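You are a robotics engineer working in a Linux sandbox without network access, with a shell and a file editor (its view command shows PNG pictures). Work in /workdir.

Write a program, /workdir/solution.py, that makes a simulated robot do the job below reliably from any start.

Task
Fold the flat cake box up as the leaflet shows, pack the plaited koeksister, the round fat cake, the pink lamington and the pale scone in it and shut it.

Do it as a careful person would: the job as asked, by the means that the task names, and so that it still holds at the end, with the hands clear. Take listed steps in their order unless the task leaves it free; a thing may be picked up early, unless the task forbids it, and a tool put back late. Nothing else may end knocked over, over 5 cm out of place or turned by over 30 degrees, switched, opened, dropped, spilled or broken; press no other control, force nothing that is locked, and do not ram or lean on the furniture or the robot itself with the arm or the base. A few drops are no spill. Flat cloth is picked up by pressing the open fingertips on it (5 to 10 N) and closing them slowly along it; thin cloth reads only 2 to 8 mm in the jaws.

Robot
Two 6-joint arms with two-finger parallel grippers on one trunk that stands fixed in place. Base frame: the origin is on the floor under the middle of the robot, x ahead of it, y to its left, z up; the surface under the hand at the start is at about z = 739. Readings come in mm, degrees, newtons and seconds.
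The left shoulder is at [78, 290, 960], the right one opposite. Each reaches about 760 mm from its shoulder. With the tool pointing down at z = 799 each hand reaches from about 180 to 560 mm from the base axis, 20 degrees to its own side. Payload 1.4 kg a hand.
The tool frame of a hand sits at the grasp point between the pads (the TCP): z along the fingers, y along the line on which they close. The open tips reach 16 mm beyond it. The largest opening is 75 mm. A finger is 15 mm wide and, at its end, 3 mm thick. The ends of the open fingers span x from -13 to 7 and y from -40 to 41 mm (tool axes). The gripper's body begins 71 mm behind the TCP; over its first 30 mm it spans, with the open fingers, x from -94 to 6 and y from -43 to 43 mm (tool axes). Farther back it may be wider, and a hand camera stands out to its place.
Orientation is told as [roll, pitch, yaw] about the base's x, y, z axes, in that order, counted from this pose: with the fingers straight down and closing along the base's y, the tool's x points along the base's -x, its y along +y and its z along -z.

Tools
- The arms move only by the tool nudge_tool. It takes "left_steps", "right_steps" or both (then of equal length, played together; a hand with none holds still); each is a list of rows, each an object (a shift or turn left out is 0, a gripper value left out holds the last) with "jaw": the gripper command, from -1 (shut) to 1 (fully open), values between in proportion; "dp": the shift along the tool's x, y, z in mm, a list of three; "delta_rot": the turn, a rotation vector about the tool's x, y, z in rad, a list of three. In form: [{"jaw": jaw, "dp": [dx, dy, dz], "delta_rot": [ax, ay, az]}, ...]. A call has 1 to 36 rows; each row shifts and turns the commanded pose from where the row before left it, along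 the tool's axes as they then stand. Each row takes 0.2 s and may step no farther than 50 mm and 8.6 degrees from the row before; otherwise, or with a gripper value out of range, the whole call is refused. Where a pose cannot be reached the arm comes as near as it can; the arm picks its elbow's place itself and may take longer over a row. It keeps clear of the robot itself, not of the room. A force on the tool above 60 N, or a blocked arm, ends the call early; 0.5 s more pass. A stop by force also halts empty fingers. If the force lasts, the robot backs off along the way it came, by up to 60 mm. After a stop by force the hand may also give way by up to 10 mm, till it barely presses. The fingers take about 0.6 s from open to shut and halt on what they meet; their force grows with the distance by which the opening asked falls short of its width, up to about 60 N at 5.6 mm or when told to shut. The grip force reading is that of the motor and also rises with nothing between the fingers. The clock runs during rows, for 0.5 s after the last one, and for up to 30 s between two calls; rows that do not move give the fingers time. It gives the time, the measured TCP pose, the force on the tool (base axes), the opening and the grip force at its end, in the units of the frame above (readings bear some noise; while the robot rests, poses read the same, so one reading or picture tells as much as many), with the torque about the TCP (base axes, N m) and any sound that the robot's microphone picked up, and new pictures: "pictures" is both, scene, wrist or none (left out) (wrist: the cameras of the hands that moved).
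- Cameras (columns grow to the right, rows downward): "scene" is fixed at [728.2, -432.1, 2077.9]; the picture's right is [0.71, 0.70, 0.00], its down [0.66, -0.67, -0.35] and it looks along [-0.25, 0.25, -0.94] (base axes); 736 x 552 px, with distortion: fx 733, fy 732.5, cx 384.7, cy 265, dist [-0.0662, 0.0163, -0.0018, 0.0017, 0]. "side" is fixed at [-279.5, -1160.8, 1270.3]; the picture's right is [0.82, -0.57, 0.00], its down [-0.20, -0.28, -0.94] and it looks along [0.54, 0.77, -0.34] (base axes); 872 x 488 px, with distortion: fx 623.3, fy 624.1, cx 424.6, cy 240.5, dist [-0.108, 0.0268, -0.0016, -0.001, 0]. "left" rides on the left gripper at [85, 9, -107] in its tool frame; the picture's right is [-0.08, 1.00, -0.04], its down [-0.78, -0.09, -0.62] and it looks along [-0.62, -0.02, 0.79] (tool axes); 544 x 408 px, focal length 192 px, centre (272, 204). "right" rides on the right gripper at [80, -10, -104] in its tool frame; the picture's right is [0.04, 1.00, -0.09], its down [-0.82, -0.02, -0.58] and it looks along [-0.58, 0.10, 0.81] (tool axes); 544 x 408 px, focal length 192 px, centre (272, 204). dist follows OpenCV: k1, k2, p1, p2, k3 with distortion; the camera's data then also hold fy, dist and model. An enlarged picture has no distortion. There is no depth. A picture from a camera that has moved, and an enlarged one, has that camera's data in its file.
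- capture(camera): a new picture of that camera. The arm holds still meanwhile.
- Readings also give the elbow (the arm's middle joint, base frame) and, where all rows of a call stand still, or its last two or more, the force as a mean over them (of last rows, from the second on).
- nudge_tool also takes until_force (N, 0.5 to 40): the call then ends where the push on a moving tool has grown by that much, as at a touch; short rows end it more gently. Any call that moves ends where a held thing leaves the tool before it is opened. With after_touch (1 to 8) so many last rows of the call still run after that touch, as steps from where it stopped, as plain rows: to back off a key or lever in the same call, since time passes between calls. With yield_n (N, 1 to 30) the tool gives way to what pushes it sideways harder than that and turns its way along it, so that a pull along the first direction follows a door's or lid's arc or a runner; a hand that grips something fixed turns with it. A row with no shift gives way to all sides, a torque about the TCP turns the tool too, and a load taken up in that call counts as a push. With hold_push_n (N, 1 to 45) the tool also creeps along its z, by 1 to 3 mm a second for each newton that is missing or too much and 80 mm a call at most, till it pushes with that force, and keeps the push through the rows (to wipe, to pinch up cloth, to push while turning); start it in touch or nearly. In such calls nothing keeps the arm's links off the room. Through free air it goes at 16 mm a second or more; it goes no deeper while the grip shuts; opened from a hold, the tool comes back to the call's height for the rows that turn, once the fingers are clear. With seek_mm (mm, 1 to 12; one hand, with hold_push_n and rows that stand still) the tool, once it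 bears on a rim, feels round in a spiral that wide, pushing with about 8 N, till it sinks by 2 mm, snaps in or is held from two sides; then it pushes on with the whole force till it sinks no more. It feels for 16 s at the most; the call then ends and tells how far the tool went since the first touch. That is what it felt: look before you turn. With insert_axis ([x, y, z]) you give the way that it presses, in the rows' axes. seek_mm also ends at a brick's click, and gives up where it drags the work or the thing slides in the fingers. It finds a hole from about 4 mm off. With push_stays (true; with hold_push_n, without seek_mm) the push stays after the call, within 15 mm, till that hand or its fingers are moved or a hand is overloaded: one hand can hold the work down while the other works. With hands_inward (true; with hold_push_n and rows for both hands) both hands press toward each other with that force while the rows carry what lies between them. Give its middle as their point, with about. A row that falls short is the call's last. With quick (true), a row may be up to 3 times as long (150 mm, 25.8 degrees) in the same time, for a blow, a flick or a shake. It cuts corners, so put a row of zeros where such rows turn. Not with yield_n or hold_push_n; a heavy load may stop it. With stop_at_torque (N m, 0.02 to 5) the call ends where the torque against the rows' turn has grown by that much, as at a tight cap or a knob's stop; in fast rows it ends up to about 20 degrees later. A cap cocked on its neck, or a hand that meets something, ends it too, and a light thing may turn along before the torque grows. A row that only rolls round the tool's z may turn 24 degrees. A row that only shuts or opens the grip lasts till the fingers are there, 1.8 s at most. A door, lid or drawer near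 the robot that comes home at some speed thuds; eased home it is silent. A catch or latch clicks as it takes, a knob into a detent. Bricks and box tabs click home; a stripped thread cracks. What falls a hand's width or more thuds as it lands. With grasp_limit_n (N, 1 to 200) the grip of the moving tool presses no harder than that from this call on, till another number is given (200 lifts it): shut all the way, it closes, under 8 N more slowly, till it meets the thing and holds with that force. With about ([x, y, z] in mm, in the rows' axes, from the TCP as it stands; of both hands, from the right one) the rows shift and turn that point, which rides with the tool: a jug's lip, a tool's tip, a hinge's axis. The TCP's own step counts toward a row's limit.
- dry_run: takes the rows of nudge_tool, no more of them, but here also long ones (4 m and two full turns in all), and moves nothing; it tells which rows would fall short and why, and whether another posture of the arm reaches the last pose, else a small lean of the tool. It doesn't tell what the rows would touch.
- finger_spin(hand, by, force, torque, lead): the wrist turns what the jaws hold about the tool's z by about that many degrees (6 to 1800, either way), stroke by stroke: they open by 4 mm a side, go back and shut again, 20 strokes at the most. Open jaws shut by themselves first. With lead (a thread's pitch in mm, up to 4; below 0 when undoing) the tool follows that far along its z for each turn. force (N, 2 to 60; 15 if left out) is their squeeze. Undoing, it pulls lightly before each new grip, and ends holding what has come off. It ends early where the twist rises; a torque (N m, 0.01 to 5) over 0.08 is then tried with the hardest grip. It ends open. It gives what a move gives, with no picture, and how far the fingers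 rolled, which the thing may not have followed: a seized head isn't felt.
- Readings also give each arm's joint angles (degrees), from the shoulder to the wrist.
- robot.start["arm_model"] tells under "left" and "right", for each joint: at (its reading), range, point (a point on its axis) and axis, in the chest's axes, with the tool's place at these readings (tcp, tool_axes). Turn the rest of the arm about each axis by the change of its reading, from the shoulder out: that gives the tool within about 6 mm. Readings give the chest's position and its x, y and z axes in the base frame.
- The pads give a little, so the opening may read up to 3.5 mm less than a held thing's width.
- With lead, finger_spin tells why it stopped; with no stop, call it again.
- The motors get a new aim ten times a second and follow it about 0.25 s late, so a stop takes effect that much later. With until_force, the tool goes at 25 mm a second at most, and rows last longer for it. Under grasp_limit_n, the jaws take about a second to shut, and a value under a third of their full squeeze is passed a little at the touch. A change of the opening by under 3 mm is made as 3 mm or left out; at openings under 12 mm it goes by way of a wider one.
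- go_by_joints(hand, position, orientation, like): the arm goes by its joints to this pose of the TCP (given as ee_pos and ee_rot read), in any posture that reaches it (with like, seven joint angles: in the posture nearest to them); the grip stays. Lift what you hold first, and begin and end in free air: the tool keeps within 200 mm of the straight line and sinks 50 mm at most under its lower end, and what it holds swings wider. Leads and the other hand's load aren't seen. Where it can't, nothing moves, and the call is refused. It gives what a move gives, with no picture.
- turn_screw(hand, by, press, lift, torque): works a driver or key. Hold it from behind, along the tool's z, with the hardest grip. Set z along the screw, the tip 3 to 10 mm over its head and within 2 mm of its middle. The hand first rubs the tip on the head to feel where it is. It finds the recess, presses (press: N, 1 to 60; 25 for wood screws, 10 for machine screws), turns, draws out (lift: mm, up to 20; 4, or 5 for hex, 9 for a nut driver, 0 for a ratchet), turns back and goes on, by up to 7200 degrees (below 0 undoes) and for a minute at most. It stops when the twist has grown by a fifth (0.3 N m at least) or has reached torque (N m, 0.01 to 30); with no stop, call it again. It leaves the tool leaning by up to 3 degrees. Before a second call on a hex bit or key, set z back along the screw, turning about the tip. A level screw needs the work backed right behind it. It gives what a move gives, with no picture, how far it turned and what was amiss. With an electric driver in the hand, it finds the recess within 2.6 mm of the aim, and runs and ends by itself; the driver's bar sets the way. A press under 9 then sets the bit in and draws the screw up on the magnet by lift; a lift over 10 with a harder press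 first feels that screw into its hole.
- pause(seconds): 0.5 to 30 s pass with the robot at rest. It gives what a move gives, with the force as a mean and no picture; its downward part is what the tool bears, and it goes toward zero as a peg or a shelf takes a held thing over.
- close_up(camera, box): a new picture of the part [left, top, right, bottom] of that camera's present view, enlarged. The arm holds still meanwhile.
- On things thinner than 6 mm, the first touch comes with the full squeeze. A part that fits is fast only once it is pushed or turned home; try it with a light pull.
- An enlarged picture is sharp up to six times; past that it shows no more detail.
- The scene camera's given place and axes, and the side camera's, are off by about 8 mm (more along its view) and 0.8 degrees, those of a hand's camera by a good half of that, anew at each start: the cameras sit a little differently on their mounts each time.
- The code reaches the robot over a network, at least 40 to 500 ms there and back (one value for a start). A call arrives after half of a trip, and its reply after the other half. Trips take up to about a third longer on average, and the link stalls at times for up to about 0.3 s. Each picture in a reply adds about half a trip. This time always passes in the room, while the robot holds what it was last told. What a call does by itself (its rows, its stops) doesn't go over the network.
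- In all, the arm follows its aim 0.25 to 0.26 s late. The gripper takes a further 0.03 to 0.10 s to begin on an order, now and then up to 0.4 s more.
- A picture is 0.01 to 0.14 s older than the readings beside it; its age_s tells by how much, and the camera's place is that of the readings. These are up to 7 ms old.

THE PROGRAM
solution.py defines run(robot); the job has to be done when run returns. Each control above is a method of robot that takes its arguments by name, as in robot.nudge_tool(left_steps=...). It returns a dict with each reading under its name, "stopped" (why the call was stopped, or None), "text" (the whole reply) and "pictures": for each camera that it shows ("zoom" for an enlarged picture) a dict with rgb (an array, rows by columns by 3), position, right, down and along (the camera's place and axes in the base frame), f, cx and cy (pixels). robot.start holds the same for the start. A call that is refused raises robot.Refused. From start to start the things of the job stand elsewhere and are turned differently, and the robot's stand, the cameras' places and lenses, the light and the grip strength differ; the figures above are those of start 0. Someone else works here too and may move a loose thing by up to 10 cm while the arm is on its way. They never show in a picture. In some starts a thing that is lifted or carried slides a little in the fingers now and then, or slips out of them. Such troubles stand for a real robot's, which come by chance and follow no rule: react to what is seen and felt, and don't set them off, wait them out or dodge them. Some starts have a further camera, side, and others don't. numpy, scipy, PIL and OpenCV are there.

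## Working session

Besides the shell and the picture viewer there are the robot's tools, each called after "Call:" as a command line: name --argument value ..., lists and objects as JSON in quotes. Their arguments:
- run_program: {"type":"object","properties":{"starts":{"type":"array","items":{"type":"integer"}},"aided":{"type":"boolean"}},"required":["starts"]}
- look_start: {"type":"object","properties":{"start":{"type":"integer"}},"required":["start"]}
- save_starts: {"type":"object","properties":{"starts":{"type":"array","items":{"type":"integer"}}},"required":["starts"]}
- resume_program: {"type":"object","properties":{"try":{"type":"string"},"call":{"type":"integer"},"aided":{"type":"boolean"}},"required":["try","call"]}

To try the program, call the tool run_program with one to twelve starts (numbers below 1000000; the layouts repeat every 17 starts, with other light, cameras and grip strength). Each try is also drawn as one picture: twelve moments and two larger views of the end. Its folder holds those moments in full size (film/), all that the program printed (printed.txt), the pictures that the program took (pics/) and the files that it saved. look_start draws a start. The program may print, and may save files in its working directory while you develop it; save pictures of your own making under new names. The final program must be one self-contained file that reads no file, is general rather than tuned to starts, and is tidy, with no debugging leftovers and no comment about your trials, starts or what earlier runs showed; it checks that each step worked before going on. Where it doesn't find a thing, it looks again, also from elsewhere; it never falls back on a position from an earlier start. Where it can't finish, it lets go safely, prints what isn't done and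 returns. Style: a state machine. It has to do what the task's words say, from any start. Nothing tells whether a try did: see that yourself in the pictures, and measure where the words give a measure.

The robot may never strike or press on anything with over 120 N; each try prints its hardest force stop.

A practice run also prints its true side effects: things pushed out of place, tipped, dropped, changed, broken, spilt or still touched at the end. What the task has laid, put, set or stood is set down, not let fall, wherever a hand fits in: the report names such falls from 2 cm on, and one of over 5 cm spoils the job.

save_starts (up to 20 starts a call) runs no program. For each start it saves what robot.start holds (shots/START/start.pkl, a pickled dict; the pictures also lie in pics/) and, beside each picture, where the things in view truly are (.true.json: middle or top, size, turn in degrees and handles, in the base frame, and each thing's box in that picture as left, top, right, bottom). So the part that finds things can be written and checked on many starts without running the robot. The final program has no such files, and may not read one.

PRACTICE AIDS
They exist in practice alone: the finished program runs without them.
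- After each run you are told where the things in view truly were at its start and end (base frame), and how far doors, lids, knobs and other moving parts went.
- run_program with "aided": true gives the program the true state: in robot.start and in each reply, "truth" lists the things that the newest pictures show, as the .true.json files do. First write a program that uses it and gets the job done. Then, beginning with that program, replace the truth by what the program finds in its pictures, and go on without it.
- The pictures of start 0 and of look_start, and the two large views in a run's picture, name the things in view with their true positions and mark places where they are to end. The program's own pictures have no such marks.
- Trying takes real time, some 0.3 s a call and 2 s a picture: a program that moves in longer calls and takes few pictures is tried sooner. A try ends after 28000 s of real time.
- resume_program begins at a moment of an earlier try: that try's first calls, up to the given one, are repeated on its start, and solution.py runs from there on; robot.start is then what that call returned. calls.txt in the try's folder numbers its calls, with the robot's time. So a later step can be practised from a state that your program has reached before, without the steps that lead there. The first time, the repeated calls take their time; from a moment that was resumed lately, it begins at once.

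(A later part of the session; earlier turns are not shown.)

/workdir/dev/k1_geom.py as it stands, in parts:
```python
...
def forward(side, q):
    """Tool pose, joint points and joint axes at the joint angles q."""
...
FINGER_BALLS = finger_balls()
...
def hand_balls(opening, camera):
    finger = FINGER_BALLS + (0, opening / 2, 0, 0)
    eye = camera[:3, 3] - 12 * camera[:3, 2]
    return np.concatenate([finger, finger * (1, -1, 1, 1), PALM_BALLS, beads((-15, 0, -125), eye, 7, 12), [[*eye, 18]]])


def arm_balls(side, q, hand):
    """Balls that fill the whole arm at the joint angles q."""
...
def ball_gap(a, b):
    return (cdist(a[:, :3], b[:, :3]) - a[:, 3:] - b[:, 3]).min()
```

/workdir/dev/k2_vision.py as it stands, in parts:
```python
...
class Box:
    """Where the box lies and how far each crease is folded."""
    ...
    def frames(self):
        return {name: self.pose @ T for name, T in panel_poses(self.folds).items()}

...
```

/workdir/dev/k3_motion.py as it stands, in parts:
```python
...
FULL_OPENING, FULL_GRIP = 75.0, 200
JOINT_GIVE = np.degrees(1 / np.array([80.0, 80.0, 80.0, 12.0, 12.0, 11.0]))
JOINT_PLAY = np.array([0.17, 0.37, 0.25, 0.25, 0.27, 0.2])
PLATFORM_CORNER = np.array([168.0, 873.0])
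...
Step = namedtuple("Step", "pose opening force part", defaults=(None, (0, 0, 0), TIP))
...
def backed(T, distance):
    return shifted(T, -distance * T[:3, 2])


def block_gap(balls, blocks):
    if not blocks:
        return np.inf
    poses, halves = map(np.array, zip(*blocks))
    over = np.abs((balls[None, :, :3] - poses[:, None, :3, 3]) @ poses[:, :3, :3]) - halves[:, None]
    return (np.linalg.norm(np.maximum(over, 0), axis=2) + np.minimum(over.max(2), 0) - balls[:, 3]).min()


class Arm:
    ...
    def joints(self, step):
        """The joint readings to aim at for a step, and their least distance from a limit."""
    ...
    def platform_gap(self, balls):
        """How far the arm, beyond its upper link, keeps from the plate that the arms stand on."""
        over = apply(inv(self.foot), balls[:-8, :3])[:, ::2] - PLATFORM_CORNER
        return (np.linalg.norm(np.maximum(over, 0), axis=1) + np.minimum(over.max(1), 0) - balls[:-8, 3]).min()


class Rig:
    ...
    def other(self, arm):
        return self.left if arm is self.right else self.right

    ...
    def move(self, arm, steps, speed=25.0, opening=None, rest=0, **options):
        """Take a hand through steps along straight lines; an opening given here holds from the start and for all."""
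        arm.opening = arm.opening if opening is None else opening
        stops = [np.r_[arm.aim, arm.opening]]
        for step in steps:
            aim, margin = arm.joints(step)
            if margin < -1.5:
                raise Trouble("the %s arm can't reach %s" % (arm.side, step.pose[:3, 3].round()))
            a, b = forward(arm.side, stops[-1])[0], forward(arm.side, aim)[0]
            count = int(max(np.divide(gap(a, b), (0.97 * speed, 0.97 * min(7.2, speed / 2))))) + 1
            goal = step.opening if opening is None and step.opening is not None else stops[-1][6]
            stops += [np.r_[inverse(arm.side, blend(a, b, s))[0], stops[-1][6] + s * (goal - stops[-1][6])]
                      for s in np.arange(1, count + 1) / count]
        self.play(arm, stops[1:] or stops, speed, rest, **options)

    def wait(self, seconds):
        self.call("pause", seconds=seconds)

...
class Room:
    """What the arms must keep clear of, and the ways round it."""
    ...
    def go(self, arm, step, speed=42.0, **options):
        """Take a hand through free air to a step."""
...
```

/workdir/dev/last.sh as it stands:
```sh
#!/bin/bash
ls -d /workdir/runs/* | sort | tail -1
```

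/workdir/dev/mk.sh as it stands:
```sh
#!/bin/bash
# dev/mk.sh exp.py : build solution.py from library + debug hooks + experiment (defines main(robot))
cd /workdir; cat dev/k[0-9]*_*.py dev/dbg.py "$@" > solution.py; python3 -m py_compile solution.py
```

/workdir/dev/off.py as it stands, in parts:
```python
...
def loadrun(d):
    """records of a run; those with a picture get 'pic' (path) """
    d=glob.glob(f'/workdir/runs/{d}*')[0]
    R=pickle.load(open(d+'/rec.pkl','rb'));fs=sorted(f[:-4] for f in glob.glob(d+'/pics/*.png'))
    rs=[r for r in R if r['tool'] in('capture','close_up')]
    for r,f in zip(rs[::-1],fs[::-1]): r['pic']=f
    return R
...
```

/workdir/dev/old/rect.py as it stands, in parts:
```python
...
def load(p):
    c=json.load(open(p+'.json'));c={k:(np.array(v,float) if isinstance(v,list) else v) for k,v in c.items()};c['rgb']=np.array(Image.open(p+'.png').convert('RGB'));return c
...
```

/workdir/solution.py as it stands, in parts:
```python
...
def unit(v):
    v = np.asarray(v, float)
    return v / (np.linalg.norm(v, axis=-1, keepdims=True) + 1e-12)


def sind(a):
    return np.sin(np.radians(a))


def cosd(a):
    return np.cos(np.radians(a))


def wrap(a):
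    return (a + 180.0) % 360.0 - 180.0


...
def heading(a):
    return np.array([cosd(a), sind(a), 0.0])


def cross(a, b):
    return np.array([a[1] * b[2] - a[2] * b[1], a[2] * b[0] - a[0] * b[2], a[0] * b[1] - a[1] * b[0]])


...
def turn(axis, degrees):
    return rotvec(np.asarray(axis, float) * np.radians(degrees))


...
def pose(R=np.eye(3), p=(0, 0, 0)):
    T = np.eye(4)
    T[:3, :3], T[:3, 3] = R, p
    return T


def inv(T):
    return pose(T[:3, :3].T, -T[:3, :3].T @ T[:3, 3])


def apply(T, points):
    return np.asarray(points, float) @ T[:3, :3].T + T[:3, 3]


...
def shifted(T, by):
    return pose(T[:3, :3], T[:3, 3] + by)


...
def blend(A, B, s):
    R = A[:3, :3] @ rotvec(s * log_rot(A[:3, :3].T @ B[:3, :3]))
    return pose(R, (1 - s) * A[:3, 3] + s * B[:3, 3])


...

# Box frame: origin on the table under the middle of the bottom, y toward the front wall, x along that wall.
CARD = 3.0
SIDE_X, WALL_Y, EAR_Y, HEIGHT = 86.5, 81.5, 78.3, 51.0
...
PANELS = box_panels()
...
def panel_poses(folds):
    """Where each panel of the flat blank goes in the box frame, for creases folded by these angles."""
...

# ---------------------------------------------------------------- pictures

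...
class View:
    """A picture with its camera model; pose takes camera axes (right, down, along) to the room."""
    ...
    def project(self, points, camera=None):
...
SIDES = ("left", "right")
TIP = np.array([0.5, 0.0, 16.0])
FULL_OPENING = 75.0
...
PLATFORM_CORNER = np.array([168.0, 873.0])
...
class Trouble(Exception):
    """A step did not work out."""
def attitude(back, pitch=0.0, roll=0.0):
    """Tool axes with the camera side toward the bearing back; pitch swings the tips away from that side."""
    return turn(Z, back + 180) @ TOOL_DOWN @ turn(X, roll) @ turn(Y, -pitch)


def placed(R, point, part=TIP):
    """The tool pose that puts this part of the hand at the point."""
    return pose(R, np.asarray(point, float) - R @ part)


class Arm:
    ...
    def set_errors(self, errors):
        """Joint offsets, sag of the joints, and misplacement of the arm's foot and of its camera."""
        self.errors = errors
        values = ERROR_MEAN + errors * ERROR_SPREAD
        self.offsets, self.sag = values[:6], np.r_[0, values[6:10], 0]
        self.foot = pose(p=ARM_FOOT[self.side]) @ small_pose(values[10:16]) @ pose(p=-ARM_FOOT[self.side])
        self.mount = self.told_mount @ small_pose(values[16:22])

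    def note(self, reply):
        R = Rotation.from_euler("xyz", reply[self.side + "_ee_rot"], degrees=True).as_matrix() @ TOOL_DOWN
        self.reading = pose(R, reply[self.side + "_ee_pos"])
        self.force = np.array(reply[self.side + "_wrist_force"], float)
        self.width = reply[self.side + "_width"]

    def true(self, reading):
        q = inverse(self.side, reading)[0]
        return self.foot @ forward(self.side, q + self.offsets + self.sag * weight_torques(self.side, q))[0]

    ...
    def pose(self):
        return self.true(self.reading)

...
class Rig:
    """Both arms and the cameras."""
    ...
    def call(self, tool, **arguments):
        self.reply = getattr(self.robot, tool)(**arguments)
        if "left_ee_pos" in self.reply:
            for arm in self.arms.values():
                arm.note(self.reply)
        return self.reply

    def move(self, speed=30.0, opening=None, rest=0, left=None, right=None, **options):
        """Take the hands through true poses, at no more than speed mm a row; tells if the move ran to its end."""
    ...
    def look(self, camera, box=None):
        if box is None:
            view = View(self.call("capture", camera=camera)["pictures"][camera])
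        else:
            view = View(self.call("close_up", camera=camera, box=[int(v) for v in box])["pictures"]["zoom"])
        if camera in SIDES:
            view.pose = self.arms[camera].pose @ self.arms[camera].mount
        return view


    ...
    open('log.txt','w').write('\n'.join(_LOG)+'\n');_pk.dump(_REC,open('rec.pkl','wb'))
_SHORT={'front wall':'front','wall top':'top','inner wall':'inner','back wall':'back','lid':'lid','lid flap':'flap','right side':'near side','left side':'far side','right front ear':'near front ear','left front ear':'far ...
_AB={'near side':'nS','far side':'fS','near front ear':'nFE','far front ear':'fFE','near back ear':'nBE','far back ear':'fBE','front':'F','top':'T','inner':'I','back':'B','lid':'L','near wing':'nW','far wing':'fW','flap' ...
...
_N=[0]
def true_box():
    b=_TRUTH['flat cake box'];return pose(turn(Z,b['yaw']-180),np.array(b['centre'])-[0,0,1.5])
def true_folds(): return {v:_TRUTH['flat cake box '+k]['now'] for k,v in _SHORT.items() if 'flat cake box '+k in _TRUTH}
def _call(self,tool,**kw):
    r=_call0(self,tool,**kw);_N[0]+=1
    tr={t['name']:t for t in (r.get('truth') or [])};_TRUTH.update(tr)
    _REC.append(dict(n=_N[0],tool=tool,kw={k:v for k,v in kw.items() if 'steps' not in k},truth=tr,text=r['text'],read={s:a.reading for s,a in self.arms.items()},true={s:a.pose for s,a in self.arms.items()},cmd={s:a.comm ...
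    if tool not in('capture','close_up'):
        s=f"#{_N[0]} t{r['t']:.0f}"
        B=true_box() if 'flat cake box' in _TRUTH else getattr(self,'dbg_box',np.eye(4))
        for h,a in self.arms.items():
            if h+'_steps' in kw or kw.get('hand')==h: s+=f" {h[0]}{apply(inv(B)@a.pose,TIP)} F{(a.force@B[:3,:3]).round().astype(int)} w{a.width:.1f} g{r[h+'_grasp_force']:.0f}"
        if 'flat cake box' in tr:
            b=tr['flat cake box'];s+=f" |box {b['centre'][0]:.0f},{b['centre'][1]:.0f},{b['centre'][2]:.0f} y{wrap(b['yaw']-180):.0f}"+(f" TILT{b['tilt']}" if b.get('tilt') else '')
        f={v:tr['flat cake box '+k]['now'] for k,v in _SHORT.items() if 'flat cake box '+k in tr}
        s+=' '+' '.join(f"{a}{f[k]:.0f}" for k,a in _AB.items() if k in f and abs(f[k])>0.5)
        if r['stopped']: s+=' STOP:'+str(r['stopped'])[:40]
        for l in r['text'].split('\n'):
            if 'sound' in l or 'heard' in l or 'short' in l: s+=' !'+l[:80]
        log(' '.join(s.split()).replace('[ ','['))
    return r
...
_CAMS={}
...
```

```bash
cd /workdir && cat > dev/k5_fold.py <<'E'


# ---------------------------------------------------------------- folding card

INNER, MIDDLE, OUTER = -1, 0, 1


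class Stance:
    """How a hand stands at a crease. The frame has x along the crease, y toward the panel's edge, z up from the table."""

    def __init__(self, frame, back, pitch):
        self.frame, self.axes = frame, attitude(back, pitch)
        self.tip = TIP + 5.5 * np.clip(pitch / 5, -1, 1) * X

    def step(self, y, z, roll, width=0.0, finger=MIDDLE, inward=0.0, down=0.0):
        """One fingertip at (y, z), the hand leaning inward by roll, and pushing inward and down with so many newtons."""
        part = self.tip + finger * width / 2 * self.axes[1]
        return Step(self.frame @ placed(turn(X, roll) @ self.axes, (0, y, z), part), width,
                    self.frame[:3, :3] @ (0, -inward, -down), part)


def withdrawn(step, distance):
    return Step(backed(step.pose, distance), step.opening)


def above(step, height):
    return Step(shifted(step.pose, height * Z), step.opening)


class Hands:
    """The moves that fold card."""

    def __init__(self, rig, room, box):
        self.rig, self.room, self.box = rig, room, box

    def crease_frame(self, name, along=0.0):
        _, point, axis, outline = PANELS[name]
        middle = point + axis * (along + axis[:2] @ ((outline.min(0) + outline.max(0)) / 2 - point[:2]))
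        return self.box.pose @ pose(np.array([axis, cross(Z, axis), Z]).T, middle * (1, 1, 0))

    def edge(self, name):
        """How far out from its crease, and how high above it, a panel's free edge is."""
        last = "inner" if name == "top" else name
        _, point, axis, outline = PANELS[last]
        corner = outline[np.argmax(outline @ cross(Z, axis)[:2])]
        return apply(inv(self.crease_frame(name)) @ self.box.frames()[last], (*corner, CARD / 2))[1:] - (0, CARD / 2)

    def stance(self, arm, name, steps, places, pitches=(0, 10, -10, 20, 30)):
        """The easiest way for the arm to stand at a crease and take steps(stance)."""
        best = (-np.inf, None)
        for (k, along), (m, pitch), back in itertools.product(enumerate(places), enumerate(pitches), (180, 0)):
            if best[0] < 14 - 1.5 * (k + m):
                stance = Stance(self.crease_frame(name, along), back, pitch)
                ease = self.room.ease(arm, steps(stance), [name])
                best = max(best, (min(ease, 14) - 1.5 * (k + m) - 100 * (ease < 0), stance), key=lambda pair: pair[0])
        if best[0] < -50:
            raise Trouble("the %s hand can't get at the %s" % (arm.side, name))
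        log('stance',name,best[0],apply(inv(self.box.pose),best[1].frame[:3,3]),best[1].axes[:,0]*10)
        return best[1]

    def pry(self, arm, name):
        """Stand one fingertip on the card behind a crease, pinch the panel's edge with the other, and lever it up."""
        reach, height = self.edge(name)
        inside = np.clip(66 - reach, 12, 13 if height < 6 else 28)
        wide = min(FULL_OPENING, inside + reach + 10)
        lean = -np.degrees(1.1 * CARD / (wide - 8))

        def hand(stance, width, roll, down=0.0):
            return stance.step(-inside, 0 if down else CARD, roll, width, INNER, down=down)

        stance = self.stance(arm, name, lambda s: [withdrawn(hand(s, wide, lean), height + 25), hand(s, wide, lean, 22),
                                                   hand(s, wide, 30, 22)], PLACES[name])
        self.room.go(arm, withdrawn(hand(stance, wide, lean), height + 22), grasp_limit_n=FULL_GRIP)
        self.rig.move(arm, [hand(stance, wide, lean, down) for down in (0, 0.1, 22)], 20, rest=1)
        for _ in range(6):
            width = arm.width
            self.rig.move(arm, [hand(stance, width - 8, lean, 22)], 20, 0, 3, grasp_limit_n=10)
            if width - arm.width < 0.5 or arm.grip > 6.5:
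                break
        self.rig.move(arm, [hand(stance, arm.width, roll, 22) for roll in (lean + 1.5, 3, 10, 16.7, 23.4, 30)], 30, 0)
        held = arm.width > np.hypot(reach, height) - 6
        self.rig.move(arm, [hand(stance, arm.width, 30, 11), hand(stance, FULL_OPENING, 21, 4), hand(stance, FULL_OPENING, 5),
                            withdrawn(hand(stance, FULL_OPENING, 5), height + 32)], 30, FULL_OPENING, grasp_limit_n=FULL_GRIP)
        return held

    def bend(self, arm, name, angle, hold=0):
        """Take a raised panel by its faces and turn it about its crease, which the table backs."""
        reach, height = self.edge(name)
        now, length = np.degrees(np.arctan2(height, reach)), np.hypot(reach, height)
        first = min(max(now - 90, -22), now - 56)
        last = max(first, 0.6 * angle - 85)
        spread = length * sind(90 + first - now)

        def hand(stance, roll, aside=0.0, down=0.0, width=0.0):
            y, z = aside * cosd(roll) - 14 * sind(roll), CARD / 2 + aside * sind(roll) + 14 * cosd(roll)
            return stance.step(y, z, roll, width, down=down)

        def astride(stance):
            return hand(stance, first, spread / 2, width=spread + 20)

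        stance = self.stance(arm, name, lambda s: [withdrawn(astride(s), length), astride(s), hand(s, angle - 90, down=4)],
                             PLACES[name])
        self.room.go(arm, withdrawn(astride(stance), length), grasp_limit_n=FULL_GRIP)
        self.rig.move(arm, [astride(stance)])
        self.rig.move(arm, [hand(stance, first)], 6, 0, 4, grasp_limit_n=30)
        self.rig.move(arm, [hand(stance, roll, down=4) for roll in np.linspace(first, angle - 90, 8)], 20, rest=1)
        if hold:
            self.rig.wait(hold)
        self.rig.move(arm, [hand(stance, roll) for roll in np.linspace(angle - 90, last, 6)[1:]], 20)
        self.rig.move(arm, [hand(stance, last)] * 3 + [withdrawn(hand(stance, last), length)], 20, 50, grasp_limit_n=FULL_GRIP)

    def flatten(self, arm, name, angle, hold=0):
        """Stand one fingertip on the card, and push a standing panel over toward it with the other."""
        roll, inside = 27.0, np.hypot(*self.edge(name)) + 3
        narrow = (inside * sind(angle)) / sind(180 - angle + roll)

        def hand(stance, width, down=0.0, roll=roll):
            return stance.step(-inside, 0 if down else CARD, roll, width, INNER, down=down)

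        stance = self.stance(arm, name, lambda s: [above(hand(s, FULL_OPENING, roll=10), 60), hand(s, FULL_OPENING, 20)], PLACES[name])
        self.room.go(arm, above(hand(stance, FULL_OPENING, roll=10), 60), grasp_limit_n=FULL_GRIP)
        self.rig.move(arm, [hand(stance, FULL_OPENING, down, 10) for down in (0, 0.1, 20)] + [hand(stance, FULL_OPENING, 20, 19), hand(stance, FULL_OPENING, 20)], 20)
        for part in np.array_split(np.linspace(FULL_OPENING, narrow, 13)[1:], 3):
            self.rig.move(arm, [hand(stance, width, 20) for width in part], 20)
        if hold:
            self.rig.wait(hold)
        self.rig.move(arm, [hand(stance, width, 12) for width in np.linspace(narrow, FULL_OPENING, 6)[1:]]
                      + [hand(stance, FULL_OPENING, 4, 10), hand(stance, FULL_OPENING, 0, 10), above(hand(stance, FULL_OPENING, 0, 10), 62)], 20)

    def swing_ear(self, arm, name, angle, hold=0):
        """Take a standing ear by its faces, press it down so that the box stays, and turn it in."""
        parent, point, axis, outline = PANELS[name]
        corner = np.sign(outline[0])
        sense = corner[0] * corner[1]
        now = self.box.folds[name]
        hinge = np.r_[corner * (SIDE_X, EAR_Y), 0]
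        seat = apply(panel_poses(self.box.folds)[name], np.r_[corner * (SIDE_X + 32, EAR_Y + 33), CARD / 2])

        def hand(fold, down=0.0, point=None, width=0.0):
            point = hinge + 33 * heading(90 * corner[1] + sense * fold) + 33.5 * Z if point is None else point
            return Step(self.box.pose @ placed(attitude(180 + sense * (fold - 90)), point), width, -down * Z)

        last = 0.6 * angle
        self.room.go(arm, above(hand(now, 0, seat, 36), 36), grasp_limit_n=FULL_GRIP)
        self.rig.move(arm, [hand(now, 0, seat, 36)])
        self.rig.move(arm, [], opening=0, rest=4, grasp_limit_n=30)
        for part in np.array_split(np.linspace(now, angle, 21), 3):
            self.rig.move(arm, [hand(fold, 8) for fold in part])
        if hold:
            self.rig.wait(hold)
        self.rig.move(arm, [hand(fold, 8) for fold in np.linspace(angle, last, 9)[1:]] + [hand(last)])
        self.rig.move(arm, [hand(last)] * 3 + [above(hand(last), 36)], opening=36, grasp_limit_n=FULL_GRIP)

    def drag(self, arm, to):
        """Press both fingertips on the card and slide it toward a pose."""
        start, seat = self.box.pose, placed(attitude(180), (0, -50, CARD))
        self.room.go(arm, above(Step(start @ seat, FULL_OPENING), 25), grasp_limit_n=FULL_GRIP)
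        pull = 2.5 * unit(to[:3, 3] - start[:3, 3]) - 6 * Z
        self.rig.move(arm, [Step(start @ seat), Step(start @ seat, force=-6 * Z)], 20)
        self.rig.move(arm, [Step(blend(start, to, s) @ seat, force=pull) for s in (0.25, 0.5, 0.75, 1)], 15, rest=2)
        self.rig.move(arm, [Step(arm.pose), above(Step(arm.pose), 25)], 20)


PLACES = {"near side": (0, 25, -25), "far side": (0, 25, -25), "near wing": (-15, -30, 0), "far wing": (15, 30, 0),
          "flap": (0, 25, -25), "top": (-22,)}
E
cat > dev/dbg.py <<'E'

import pickle as _pk, io as _io, base64 as _b64, zlib as _zl, time as _tm
np.set_printoptions(suppress=True, linewidth=200, precision=1)
_LOG=[];_REC=[];_TRUTH={};_MARKS={};_N=[0];_CAMS={};_STATE=None
def log(*a):
    _LOG.append(' '.join(f'{x:.1f}' if isinstance(x,float) else str(x) for x in a))
def flush():
    open('log.txt','w').write('\n'.join(_LOG)+'\n');_pk.dump(_REC,open('rec.pkl','wb'));_pk.dump(_MARKS,open('marks.pkl','wb'))
_SHORT={'front wall':'front','wall top':'top','inner wall':'inner','back wall':'back','lid':'lid','lid flap':'flap','right side':'near side','left side':'far side','right front ear':'near front ear','left front ear':'far front ear','right back ear':'near back ear','left back ear':'far back ear','right lid wing':'near wing','left lid wing':'far wing'}
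_AB={'near side':'nS','far side':'fS','near front ear':'nFE','far front ear':'fFE','near back ear':'nBE','far back ear':'fBE','front':'F','top':'T','inner':'I','back':'B','lid':'L','near wing':'nW','far wing':'fW','flap':'Fl'}
_call0=Rig.call
def true_box():
    b=_TRUTH['flat cake box'];return pose(turn(Z,b['yaw']-180),np.array(b['centre'])-[0,0,1.5])
def true_folds(): return {v:_TRUTH['flat cake box '+k]['now'] for k,v in _SHORT.items() if 'flat cake box '+k in _TRUTH}
_SHOWN={}
def _call(self,tool,**kw):
    r=_call0(self,tool,**kw);_N[0]+=1
    tr={t['name']:t for t in (r.get('truth') or [])};_TRUTH.update(tr)
    _REC.append(dict(n=_N[0],t=r.get('t'),tool=tool,kw={k:v for k,v in kw.items() if 'steps' not in k},truth=dict(_TRUTH),fresh=list(tr),text=r['text'],arms={s:dict(q=a.q,aim=a.aim,lead=a.lead,pose=a.pose,mount=a.mount,force=a.force,width=a.width,errors=a.errors) for s,a in self.arms.items()}))
    if tool not in('capture','close_up'):
        s=f"#{_N[0]} t{r['t']:.0f}"
        B=true_box() if 'flat cake box' in _TRUTH else job.box.pose if getattr(globals().get('job'),'box',None) else np.eye(4)
        for h,a in self.arms.items():
            if h+'_steps' in kw or kw.get('hand')==h: s+=f" {h[0]}{apply(inv(B)@a.pose,TIP).round().astype(int)} F{(a.force@B[:3,:3]).round().astype(int)} w{a.width:.0f}"+(f" g{a.grip:.0f}" if a.grip>1 else '')
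        if 'flat cake box' in tr:
            b=tr['flat cake box'];u=f" |{b['centre'][0]:.0f},{b['centre'][1]:.0f} y{wrap(b['yaw']-180):.0f}"+(f" TILT{b['tilt']}" if b.get('tilt') else '')
            if _SHOWN.get('box')!=u: s+=u;_SHOWN['box']=u
        for k,v in true_folds().items():
            if abs(v-_SHOWN.get(k,0))>0.9: s+=f" {_AB[k]}{v:.0f}";_SHOWN[k]=v
        if r['stopped']: s+=' STOP:'+str(r['stopped'])[:60]
        for l in r['text'].split('\n'):
            if 'sound' in l or 'heard' in l or 'short' in l: s+=' !'+l[:80]
        log(' '.join(s.split()).replace('[ ','['))
    return r
Rig.call=_call
def mark(label):
    class P(_pk.Pickler):
        def persistent_id(s,o):
            if o is job.rig.robot: return ('robot',)
            if o is job.rig.reply: return ('reply',)
            if isinstance(o,type) and o.__module__==__name__: return ('class',o.__name__)
            if isinstance(o,np.ndarray) and o.ndim==3 and o.size>100000: return ('zeros',o.shape)
    f=_io.BytesIO();P(f).dump((job,_TRUTH,_CAMS,_N[0]));_MARKS[label]=(_N[0],_b64.b64encode(_zl.compress(f.getvalue())).decode());log('==',label,_N[0],'cpu',_tm.process_time());flush()
def restore(robot):
    global job
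    class U(_pk.Unpickler):
        def persistent_load(s,p): return robot if p[0]=='robot' else robot.start if p[0]=='reply' else globals()[p[1]] if p[0]=='class' else np.zeros(p[1],np.float32)
    job,t,c,_N[0]=U(_io.BytesIO(_zl.decompress(_b64.b64decode(_STATE)))).load();_TRUTH.update(t);_CAMS.update(c)
    for a in job.rig.arms.values():
        if 'left_ee_pos' in robot.start: a.note(robot.start)
def snap(cam='side',at=(0,0,30),size=420):
    v=_CAMS[cam];p=apply(true_box() if _TRUTH else job.box.pose,at);c=v.project(p);h=size/2*v.focal[0]/np.linalg.norm(p-v.pose[:3,3]);S=np.array(v.rgb.shape[1::-1]);d=h*S/S[0]
    c=np.clip(c,d,S-d);return job.rig.look(cam,np.r_[c-d,c+d])
def run(robot):
    import traceback
    try:
        if _STATE: restore(robot)
        else: _CAMS.update({k:View(v) for k,v in robot.start['pictures'].items()})
        _TRUTH.update({t['name']:t for t in (robot.start.get('truth') or [])})
        main(robot)
    except Exception: log(traceback.format_exc());print(traceback.format_exc()[-300:])
    finally:
        try: mark('end')
        finally: flush()
E
cat > dev/x4.py <<'E'
CAL={4:{'left':[-0.0004, 0.0348, 0.3041, -1.2733, 0.8955, 1.1917, 0.1279, -0.0123, -0.1614, -0.0587, -0.3336, 0.1451, -0.076, 0.2448, -0.1339, 0.0053, -1.3276, 1.373, -0.7446, 1.6158, 0.3404, -0.4543],
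'right':[-0.0248, -0.575, 0.6659, -0.386, 0.2843, 1.0133, -0.3387, 0.3587, 0.3837, 0.4984, -0.1175, 0.1507, -0.0766, -0.1927, 0.5087, -0.1278, -0.3714, -0.0834, 1.0538, -0.0093, 0.3278, -0.7176]}}
class J: pass
def setup(robot,s=4):
    global job,rig,room,box,hands,L,R
    if not _STATE:
        job=J();job.rig=Rig(robot);job.box=Box(true_box());job.room=Room(job.rig,job.box)
        for h in SIDES: job.rig.arms[h].set_errors(np.array(CAL[s][h]))
    rig,room,box=job.rig,job.room,job.box;hands=Hands(rig,room,box);L,R=rig.left,rig.right;see()
def see():
    z=box.pose[2,3];box.pose=true_box();box.pose[2,3]=z;box.folds.update(true_folds())
E
cat > dev/res.py <<'E'
#!/usr/bin/env python3
# dev/res.py RUNPREFIX label : append the state at that mark to solution.py, print try and call
import sys,glob,pickle,os
d=glob.glob(f'/workdir/runs/{sys.argv[1]}*')[0];n,s=pickle.load(open(d+'/marks.pkl','rb'))[sys.argv[2]]
open('/workdir/solution.py','a').write(f'\n_STATE={s!r}\n');print(os.path.basename(d),n,len(s))
E
chmod +x dev/res.py
cat > dev/lg.sh <<'E'
#!/bin/bash
cd /workdir; d=$(dev/last.sh); [ -n "$1" ] && d=$(ls -d runs/$1*|head -1); sed -E 's/ t[0-9]+ / /' $d/log.txt
E
cat > dev/e8.py <<'E'
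def up(name):
    for k in range(6):
        if np.degrees(np.arctan2(*hands.edge(name)[::-1]))>30: break
        log('held',hands.pry(R,name));see()
def main(robot):
    setup(robot)
    room.go(L,Step(placed(attitude(180),[300,300,940]),0))
    for k in range(2): hands.drag(R,pose(p=(360,-215,box.pose[2,3])));see()
    mark('a')
    up('near side');mark('b')
    hands.bend(R,'near side',130);see();mark('c')
    hands.flatten(R,'near side',155);see();mark('d')
    snap()
E
dev/mk.sh dev/x4.py dev/e8.py; cat > dev/fake.py <<'E'
"""Offline smoke test: runs solution.py against a robot that tracks perfectly and touches nothing."""
import runpy,pickle,sys,numpy as np,glob,json,os,copy
from scipy.spatial.transform import Rotation as Ro
s=int(sys.argv[1]) if len(sys.argv)>1 else 4
class Robot:
    class Refused(Exception): pass
    def __init__(r):
        r.start=pickle.load(open(f'/workdir/shots/{s}/start.pkl','rb'));r.start['truth']=[t for f in glob.glob(f'/workdir/shots/{s}/pics/*.true.json') for t in json.load(open(f))['things']]
        r.s=dict(r.start);r.s.update(text='',stopped=None)
    def nudge_tool(r,**k):
        D=np.diag([-1.,1,-1]);r.s=dict(r.s)
        for h in('left','right'):
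            for row in k.get(h+'_steps',[]):
                assert np.linalg.norm(row['dp'])<=50*(3 if k.get('quick') else 1) and np.degrees(np.linalg.norm(row['delta_rot']))<=8.6*(3 if k.get('quick') else 1),row
                R=Ro.from_euler('xyz',r.s[h+'_ee_rot'],degrees=True).as_matrix()@D
                r.s[h+'_ee_pos']=r.s[h+'_ee_pos']+R@row['dp'];r.s[h+'_ee_rot']=Ro.from_matrix(R@Ro.from_rotvec(row['delta_rot']).as_matrix()@D).as_euler('xyz',degrees=True)
                r.s[h+'_width']=(row['jaw']+1)*37.5;r.s['t']+=.2
        r.s['t']+=.7;return r.s
    def pause(r,seconds): r.s['t']+=seconds;return r.s
    def capture(r,camera): return r.s
    def close_up(r,camera,box): return dict(r.s,pictures={'zoom':r.s['pictures'][camera]})
os.makedirs('/tmp/fake',exist_ok=True);os.chdir('/tmp/fake')
g={'__name__':'sol'};exec(compile(open('/workdir/solution.py').read(),'/workdir/solution.py','exec'),g);rb=Robot()
if g.get('_STATE'):
    st=rb.start;rb.start={};g['restore'](rb)
    for h,a in g['job'].rig.arms.items():
        rb.s[h+'_ee_pos']=a.command[:3,3];rb.s[h+'_ee_rot']=Ro.from_matrix(a.command[:3,:3]@np.diag([-1.,1,-1])).as_euler('xyz',degrees=True)
    rb.s['truth']=list(g['_TRUTH'].values());rb.start=rb.s
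g['run'](rb)
E
time python3 dev/fake.py; grep -v '^#' /tmp/fake/log.txt; tail -3 /tmp/fake/log.txt
```

```text
ambda s: [withdrawn(astride(s), length), astride(s), hand(s, angle - 90, down=4)],
                         PLACES[name])
  File "/workdir/solution.py", line 768, in stance
    raise Trouble("the %s hand can't get at the %s" % (arm.side, name))
sol.Trouble: the right hand can't get at the near side

== a 9 cpu 0.6
stance near side 14.0 [-86.5  -0.    0. ] [-10.   0.   0.]
held False
stance near side 14.0 [-86.5  -0.    0. ] [-10.   0.   0.]
held False
stance near side 14.0 [-86.5  -0.    0. ] [-10.   0.   0.]
held False
stance near side 14.0 [-86.5  -0.    0. ] [-10.   0.   0.]
held False
stance near side 14.0 [-86.5  -0.    0. ] [-10.   0.   0.]
held False
stance near side 14.0 [-86.5  -0.    0. ] [-10.   0.   0.]
held False
== b 45 cpu 0.9
Traceback (most recent call last):
  File "/workdir/solution.py", line 936, in run
    main(robot)
    ~~~~^^^^^^^
  File "/workdir/solution.py", line 962, in main
    hands.bend(R,'near side',130);see();mark('c')
    ~~~~~~~~~~^^^^^^^^^^^^^^^^^^^
  File "/workdir/solution.py", line 812, in bend
    stance = self.stance(arm, name, lambda s: [withdrawn(astride(s), length), astride(s), hand(s, angle - 90, down=4)],
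  File "/workdir/solution.py", line 768, in stance
    raise Trouble("the %s hand can't get at the %s" % (arm.side, name))
sol.Trouble: the right hand can't get at the near side

== end 45 cpu 0.9
sol.Trouble: the right hand can't get at the near side

== end 45 cpu 0.9
real	0m0.786s
user	0m0.907s
sys	0m0.068s
```

Call:
run_program --starts '[4]' --aided true

```text
start 4: the program ran to its end; ended at 21 s after 11 calls; force stops 0; side effects: cake box is still touched; picture: runs/022_start4/film.png
truly, at the start (base frame, mm): flat cake box middle [428.0, -132.0, 735.0], turned -179.0 degrees; plaited koeksister middle [394.0, 350.0, 748.0], turned -134.0 degrees; flat cake box inside top [428.0, -134.0, 737.0], turned -179.0 degrees; round fat cake middle [446.0, 316.0, 752.0], turned 173.0 degrees; pink lamington middle [529.0, 281.0, 751.0], turned 37.0 degrees; pale scone middle [607.0, 281.0, 752.0], turned 91.0 degrees; flat cake box right front ear middle [314.0, -28.0, 735.0], turned to -0.0 degrees (shut 90.0, open 0.0); flat cake box right side middle [316.0, -135.0, 735.0], turned to 0.0 degrees (shut 90.0, open 0.0); flat cake box front wall middle [425.0, -25.0, 735.0], turned to -0.0 degrees (shut 90.0, open 0.0); flat cake box wall top middle [425.0, 4.0, 735.0], turned to -0.0 degrees (shut 90.0, open 0.0); flat cake box inner wall middle [424.0, 32.0, 735.0], turned to -0.0 degrees (shut 90.0, open 0.0); flat cake box right back ear middle [319.0, -242.0, 735.0], turned to 0.0 degrees (shut 90.0, open 0.0); flat cake box back wall middle [431.0, -239.0, 735.0], turned to -0.0 degrees (shut 90.0, open 0.0); flat cake box left front ear middle [537.0, -22.0, 735.0], turned to -0.0 degrees (shut 90.0, open 0.0); flat cake box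 left side middle [540.0, -129.0, 735.0], turned to 0.0 degrees (shut 90.0, open 0.0); enamel cake tray middle [509.0, 306.0, 740.0], turned -106.0 degrees
truly, at the end (base frame, mm): flat cake box middle [372.0, -205.0, 735.0], turned -179.0 degrees; plaited koeksister middle [394.0, 350.0, 748.0], turned -134.0 degrees; flat cake box inside top [372.0, -206.0, 737.0], turned -179.0 degrees; round fat cake middle [446.0, 316.0, 752.0], turned 173.0 degrees; pink lamington middle [529.0, 281.0, 751.0], turned 37.0 degrees; pale scone middle [607.0, 281.0, 752.0], turned 91.0 degrees; flat cake box right side middle [260.0, -206.0, 735.0], turned to 0.0 degrees (shut 90.0, open 0.0); flat cake box right back ear middle [261.0, -312.0, 735.0], turned to 0.0 degrees (shut 90.0, open 0.0); flat cake box right front ear middle [259.0, -98.0, 735.0], turned to 0.0 degrees (shut 90.0, open 0.0); flat cake box back wall middle [373.0, -312.0, 735.0], turned to 0.0 degrees (shut 90.0, open 0.0); flat cake box front wall middle [371.0, -97.0, 735.0], turned to 0.0 degrees (shut 90.0, open 0.0); flat cake box wall top middle [371.0, -68.0, 735.0], turned to 0.0 degrees (shut 90.0, open 0.0); flat cake box inner wall middle [371.0, -40.0, 735.0], turned to 0.0 degrees (shut 90.0, open 0.0); flat cake box right lid wing middle [272.0, -418.0, 735.0], turned to 0.0 degrees (shut 90.0, open 0.0); flat cake box left side middle [484.0, -204.0, 735.0], turned to 0.0 degrees (shut 90.0, open 0.0); flat cake box lid middle [374.0, -414.0, 735.0], turned to -0.0 degrees (shut 90.0, open 0.0)
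truly, parts that move: flat cake box right front ear turns from 90 (shut) to 0 (open) degrees: -0 at the start, -0 to -0 on the way, 0 at the end; flat cake box right side turns from 90 (shut) to 0 (open) degrees: 0 at the start, 0 to 0 on the way, 0 at the end; flat cake box front wall turns from 90 (shut) to 0 (open) degrees: -0 at the start, -0 to -0 on the way, 0 at the end; flat cake box wall top turns from 90 (shut) to 0 (open) degrees: -0 at the start, -0 to -0 on the way, 0 at the end; flat cake box inner wall turns from 90 (shut) to 0 (open) degrees: -0 at the start, -0 to -0 on the way, 0 at the end; flat cake box right back ear turns from 90 (shut) to 0 (open) degrees: 0 at the start, 0 to 0 on the way, 0 at the end; flat cake box back wall turns from 90 (shut) to 0 (open) degrees: -0 at the start, -0 to -0 on the way, 0 at the end; flat cake box left front ear turns from 90 (shut) to 0 (open) degrees: -0 at the start, -0 to -0 on the way, -0 at the end
rm, stops[1:] or stops, speed, rest, **options)
    ~~~~~~~~~^^^^^^^^^^^^^^^^^^^^^^^^^^^^^^^^^^^^^^^^^^^^^^^^^
  File "solution.py", line 598, in play
    raise Trouble("the %s arm stopped: %s" % (arm.side, reply["stopped"] or "out of reach"))
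<run_path>.Trouble: the right arm stopped: out of reach
```

```bash
cd /workdir; dev/lg.sh
```

```text
#1 l[-122 435 207] F[-6 -1 -2] w0 g41 |428,-132 y1
#2 r[0 -51 29] F[-6 -1 3] w75
#3 r[-2 -51 2] F[-2 0 9] w75
#4 r[-20 -78 3] F[3 2 5] w75 |389,-186 y1
#5 r[-20 -77 28] F[6 -1 -3] w75
#6 r[-1 -49 28] F[-7 -2 1] w75
#7 r[-2 -49 3] F[0 0 9] w75
#8 r[-9 -60 3] F[3 3 5] w75 |372,-205 y1
#9 r[-8 -59 29] F[1 0 -2] w75
== a 9 cpu 0.4
stance near side 14.0 [-86.5   0.    0. ] [-10.   0.   0.]
#10 r[-112 0 23] F[5 2 -3] w75
#11 r[-110 -4 2] F[-2 0 19] w75 !right hand out of reach, approached as far as the arm can: row 6 (row 6: the arm
Traceback (most recent call last):
  File "solution.py", line 936, in run
    main(robot)
    ~~~~^^^^^^^
  File "solution.py", line 961, in main
    up('near side');mark('b')
    ~~^^^^^^^^^^^^^
  File "solution.py", line 955, in up
    log('held',hands.pry(R,name));see()
               ~~~~~~~~~^^^^^^^^
  File "solution.py", line 785, in pry
    self.rig.move(arm, [hand(stance, wide, lean, down) for down in (0, 0.1, 22)], 20, rest=1)
    ~~~~~~~~~~~~~^^^^^^^^^^^^^^^^^^^^^^^^^^^^^^^^^^^^^^^^^^^^^^^^^^^^^^^^^^^^^^^^^^^^^^^^^^^^
  File "solution.py", line 613, in move
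    self.play(arm, stops[1:] or stops, speed, rest, **options)
    ~~~~~~~~~^^^^^^^^^^^^^^^^^^^^^^^^^^^^^^^^^^^^^^^^^^^^^^^^^
  File "solution.py", line 598, in play
    raise Trouble("the %s arm stopped: %s" % (arm.side, reply["stopped"] or "out of reach"))
<run_path>.Trouble: the right arm stopped: out of reach

== end 11 cpu 0.5
```

```bash
cd /workdir && python3 - <<'E'
exec(open('dev/off.py').read())
R=loadrun('022');r=R[-1];print([l for l in r['text'].split('\n') if 'reach' in l]);a=r['arms']['right'];print(a['q'],a['aim'],a['lead'])
b=arm_balls('right',a['aim']+a['lead'],hand_balls(75,a['mount']));o=b[:-8,::2][:,:2]-PLATFORM_CORNER
g=np.linalg.norm(np.maximum(o,0),axis=1)+np.minimum(o.max(1),0)-b[:-8,3];k=g.argmin();print(g.min(),k,len(b),b[k]);print(forward('right',a['aim'])[0])
for r in R: 
    a=r['arms']['right'];print(r['n'],a['aim']-a['q'],a['lead'])
E
grep -rhoE "out of reach[^\n]{0,200}" runs/*/log.txt runs/*/printed.txt | sed -E 's/[0-9]+/N/g' | sort | uniq -c
```

```text
["right hand out of reach, approached as far as the arm can: row 6 (row 6: the arm would meet the robot's body; short by 16.0 mm and 3.0 degrees)"]
[ 35.23  19.68 144.55  14.61   0.58 -59.08] [ 35.19  24.16 146.36  15.61  -6.75 -58.85] [-0.01  0.37  0.25  0.25 -0.27  0.14]
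-8.852525607363475 89 263 [ 169.15 -134.2   788.88   10.  ]
[[   0.06   -0.99   -0.15  216.53]
 [  -1.     -0.07    0.03 -211.48]
 [  -0.04    0.15   -0.99  729.36]
 [   0.      0.      0.      1.  ]]
1 [ 0.01 -0.02  0.    0.02 -0.    0.01] [0. 0. 0. 0. 0. 0.]
2 [ 0.18  0.34 -0.44  0.25 -0.07 -0.26] [-0.17  0.37 -0.25 -0.25 -0.27 -0.2 ]
3 [ 0.01  1.67  0.32 -1.27  0.21 -0.13] [-0.15  0.37  0.25 -0.25  0.27 -0.19]
4 [-0.45  1.39  1.7   1.97  1.41 -0.56] [-0.17 -0.37  0.25 -0.25  0.27 -0.2 ]
5 [-0.21  0.14 -0.12  0.17  0.05 -0.11] [ 0.16 -0.37 -0.25  0.25 -0.27  0.19]
6 [-0.09 -0.03 -0.05 -0.13  0.16  0.07] [ 0.17  0.37 -0.25  0.25 -0.27  0.2 ]
7 [-0.25  1.31  0.5  -1.42  0.2   0.01] [ 0.17  0.37  0.25 -0.25  0.08  0.2 ]
8 [-0.35  1.73  0.98  1.95  1.36 -0.36] [-0.17 -0.37  0.25 -0.25  0.27 -0.2 ]
9 [-0.12  0.18 -0.04  0.08  0.06 -0.12] [ 0.16 -0.37 -0.25  0.25 -0.27  0.19]
10 [-0.32  0.27 -0.5   0.53 -0.37 -0.16] [ 0.17 -0.37  0.25 -0.25  0.27 -0.2 ]
11 [-0.04  4.48  1.81  1.   -7.33  0.23] [-0.01  0.37  0.25  0.25 -0.27  0.14]
      2 out of reach
      2 out of reach"))
     28 out of reach, approached as far as the arm ca
```

```bash
cd /workdir && python3 - <<'E'
import re
p='/workdir/dev/k3_motion.py';s=open(p).read()
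s=s.replace("JOINT_PLAY = np.array([0.17,","JOINT_PLAY = np.array([0.1,")
a=s.index("        for step in steps:\n            balls = arm.balls(arm.joints(Step(step.pose))")
s=s[:a]+'''        for step, (aim, _) in zip(steps, plans):
            balls, asked = (arm.balls(q, step.opening or 0) for q in (arm.joints(Step(step.pose))[0], aim))
            body = balls[2 * len(FINGER_BALLS):]
            ease = min(ease, arm.platform_gap(balls) - 6, arm.platform_gap(asked) - 6, ball_gap(balls, neighbour) - 12,
                       2 * block_gap(body, blocks) - 4, 2 * ((body[:, 2] - body[:, 3]).min() - self.box.pose[2, 3]) - 10)
        return ease
'''
open(p,'w').write(s)
p='/workdir/dev/k5_fold.py';s=open(p).read()
s=s.replace('''        return held
''','''        self.expect(name, 15 + 0.72 * np.degrees(np.arctan2(height, reach)))
        return held
''').replace('''length)], 20, 50, grasp_limit_n=FULL_GRIP)
''','''length)], 20, 50, grasp_limit_n=FULL_GRIP)
        self.expect(name, 0.58 * angle)
''').replace('''0, 10), 62)], 20)
''','''0, 10), 62)], 20)
        self.expect(name, 0.57 * angle)
''').replace('''36)], opening=36, grasp_limit_n=FULL_GRIP)
''','''36)], opening=36, grasp_limit_n=FULL_GRIP)
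        self.expect(name, 0.58 * angle)
''').replace('''    def stance(self''','''    def expect(self, name, angle):
        self.box.folds.update({"top": 0.35 * angle, "inner": 0.65 * angle} if name == "top" else {name: angle})

    def stance(self''')
s=s.replace('''    def drag(self''','''    def hold_down(self, arm, y, lean, force=24):
        """Press the bottom on the table with the shut fingers, the hand leaning toward the lid."""
        def steps(stance):
            return [withdrawn(stance.step(y, CARD, lean), 75)] + [stance.step(y, 0, lean, down=down) for down in (0, force)]

        stance = self.stance(arm, "bottom", steps, (-22,))
        self.room.go(arm, steps(stance)[0], grasp_limit_n=FULL_GRIP)
        self.rig.move(arm, steps(stance)[1:], 20)
        return steps(stance)[1::-1]

    def roll_front(self, arm):
        """Scoop the front wall up against the ears, then lower the jaws over it so that the inner wall turns down."""
        def hand(stance, fold, roll, width, inward, up=0.0):
            return stance.step(43 * cosd(fold) + 2 * sind(fold), 2 + 42 * sind(fold), roll, width, OUTER, inward, -up)

        def fork(stance, z, down):
            return stance.step(2, z, 0, 33, OUTER, 6, down)

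        def start(stance):
            return stance.step(self.edge("top")[0] + 75, 3, -45, FULL_OPENING, OUTER)

        stance = self.stance(arm, "front", lambda s: [above(start(s), 30), start(s), hand(s, 0, -45, 75, 3), hand(s, 90, -45, 75, 6),
                                                      fork(s, 44, 0), fork(s, 8, 8)], (-15, -35, 10), (10, 20, 0, 30, 38))
        self.room.go(arm, above(start(stance), 30), grasp_limit_n=FULL_GRIP)
        self.rig.move(arm, [start(stance), stance.step(62, 2, -45, 75, OUTER, 0, 1)], 15)
        self.rig.move(arm, [hand(stance, 5, -45, 75, 3)], 10)
        for folds in ((15, 30), (45, 60), (75, 90)):
            self.rig.move(arm, [hand(stance, fold, -45, 75, 3 + fold / 30, 2 * cosd(fold)) for fold in folds], 10)
        snap('side',(0,80,40),300)
        self.rig.move(arm, [hand(stance, 90, -45, width, 6) for width in (60, 45, 33)], 10)
        self.rig.move(arm, [hand(stance, 90, roll, 33, 6, -4 - roll / 12) for roll in (-30, -15, 0)], 10)
        self.rig.move(arm, [fork(stance, 25, 6)], 10)
        self.rig.move(arm, [fork(stance, 8, 8)], 10)
        snap('side',(0,80,40),300)
        self.rig.move(arm, [stance.step(2, 14, 0, 10, OUTER, 3)], 8, 0, 4, grasp_limit_n=30)
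        self.rig.move(arm, [stance.step(-3, 14, 0)] * 3 + [above(stance.step(-3, 14, 0), 65)], 20, 40, grasp_limit_n=FULL_GRIP)

    def drag(self''')
open(p,'w').write(s)
p='/workdir/dev/x4.py';s=open(p).read()
s=s.replace("def see():\n","def see():\n    if hasattr(rig.robot,'s'): return\n")
open(p,'w').write(s)
E
cat > dev/e8.py <<'E'
def up(name):
    for k in range(6):
        if np.degrees(np.arctan2(*hands.edge(name)[::-1]))>(20 if name=='top' else 30): break
        log('held',hands.pry(R,name));see()
def s0():
    room.go(L,Step(placed(attitude(180),[300,300,940]),0))
    to=pose(p=(380,-205,box.pose[2,3]))
    for k in range(2): hands.drag(R,to);box.pose=to;see()
def side(n):
    up(n);mark(n+' up')
    hands.bend(R,n,130);see();mark(n+' bent')
    hands.flatten(R,n,155);see()
def s1(): side('near side')
def s2(): side('far side')
def s3():
    for n in('far back ear','near back ear','near front ear','far front ear'): hands.swing_ear(R,n,140);see()
    snap()
def s4(): up('top');mark('top up');hands.bend(R,'top',135,6);see()
def s5():
    job.back=hands.hold_down(R,-30,20);see();mark('held');hands.roll_front(L);see();rig.move(R,job.back);snap()
def main(robot):
    setup(robot)
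    for k in range(getattr(job,'k',0),6): globals()[f's{k}']();job.k=k+1;mark(f's{k}')
E
dev/mk.sh dev/x4.py dev/e8.py; python3 dev/fake.py; grep -v '^#' /tmp/fake/log.txt | grep -v held | uniq; grep '^#' /tmp/fake/log.txt | tail -1
```

```text
lambda s: [withdrawn(astride(s), length), astride(s), hand(s, angle - 90, down=4)],
                         PLACES[name])
  File "/workdir/solution.py", line 771, in stance
    raise Trouble("the %s hand can't get at the %s" % (arm.side, name))
sol.Trouble: the right hand can't get at the far side

== s0 9 cpu 0.5
stance near side 5.1 [-86.5   0.    0. ] [-9.8  0.   1.7]
stance near side 7.1 [-86.5   0.    0. ] [-9.8  0.   1.7]
stance near side 9.9 [-86.5   0.    0. ] [-9.8  0.   1.7]
== near side up 27 cpu 0.9
stance near side 4.3 [-86.5   0.    0. ] [10. -0.  0.]
== near side bent 33 cpu 1.2
stance near side 14.0 [-86.5   0.    0. ] [-10.   0.   0.]
== s1 39 cpu 1.3
stance far side 14.0 [86.5  0.   0. ] [-10.   0.   0.]
== far side up 57 cpu 1.5
Traceback (most recent call last):
  File "/workdir/solution.py", line 980, in run
    main(robot)
    ~~~~^^^^^^^
  File "/workdir/solution.py", line 1019, in main
    for k in range(getattr(job,'k',0),6): globals()[f's{k}']();job.k=k+1;mark(f's{k}')
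                                          ~~~~~~~~~~~~~~~~~~^^
  File "/workdir/solution.py", line 1010, in s2
    def s2(): side('far side')
              ~~~~^^^^^^^^^^^^
  File "/workdir/solution.py", line 1007, in side
    hands.bend(R,n,130);see();mark(n+' bent')
    ~~~~~~~~~~^^^^^^^^^
  File "/workdir/solution.py", line 816, in bend
    stance = self.stance(arm, name, lambda s: [withdrawn(astride(s), length), astride(s), hand(s, angle - 90, down=4)],
  File "/workdir/solution.py", line 771, in stance
    raise Trouble("the %s hand can't get at the %s" % (arm.side, name))
sol.Trouble: the right hand can't get at the far side

== end 57 cpu 1.5
#57 t125 r[51 -73 64] F[0 0 0] w75
```

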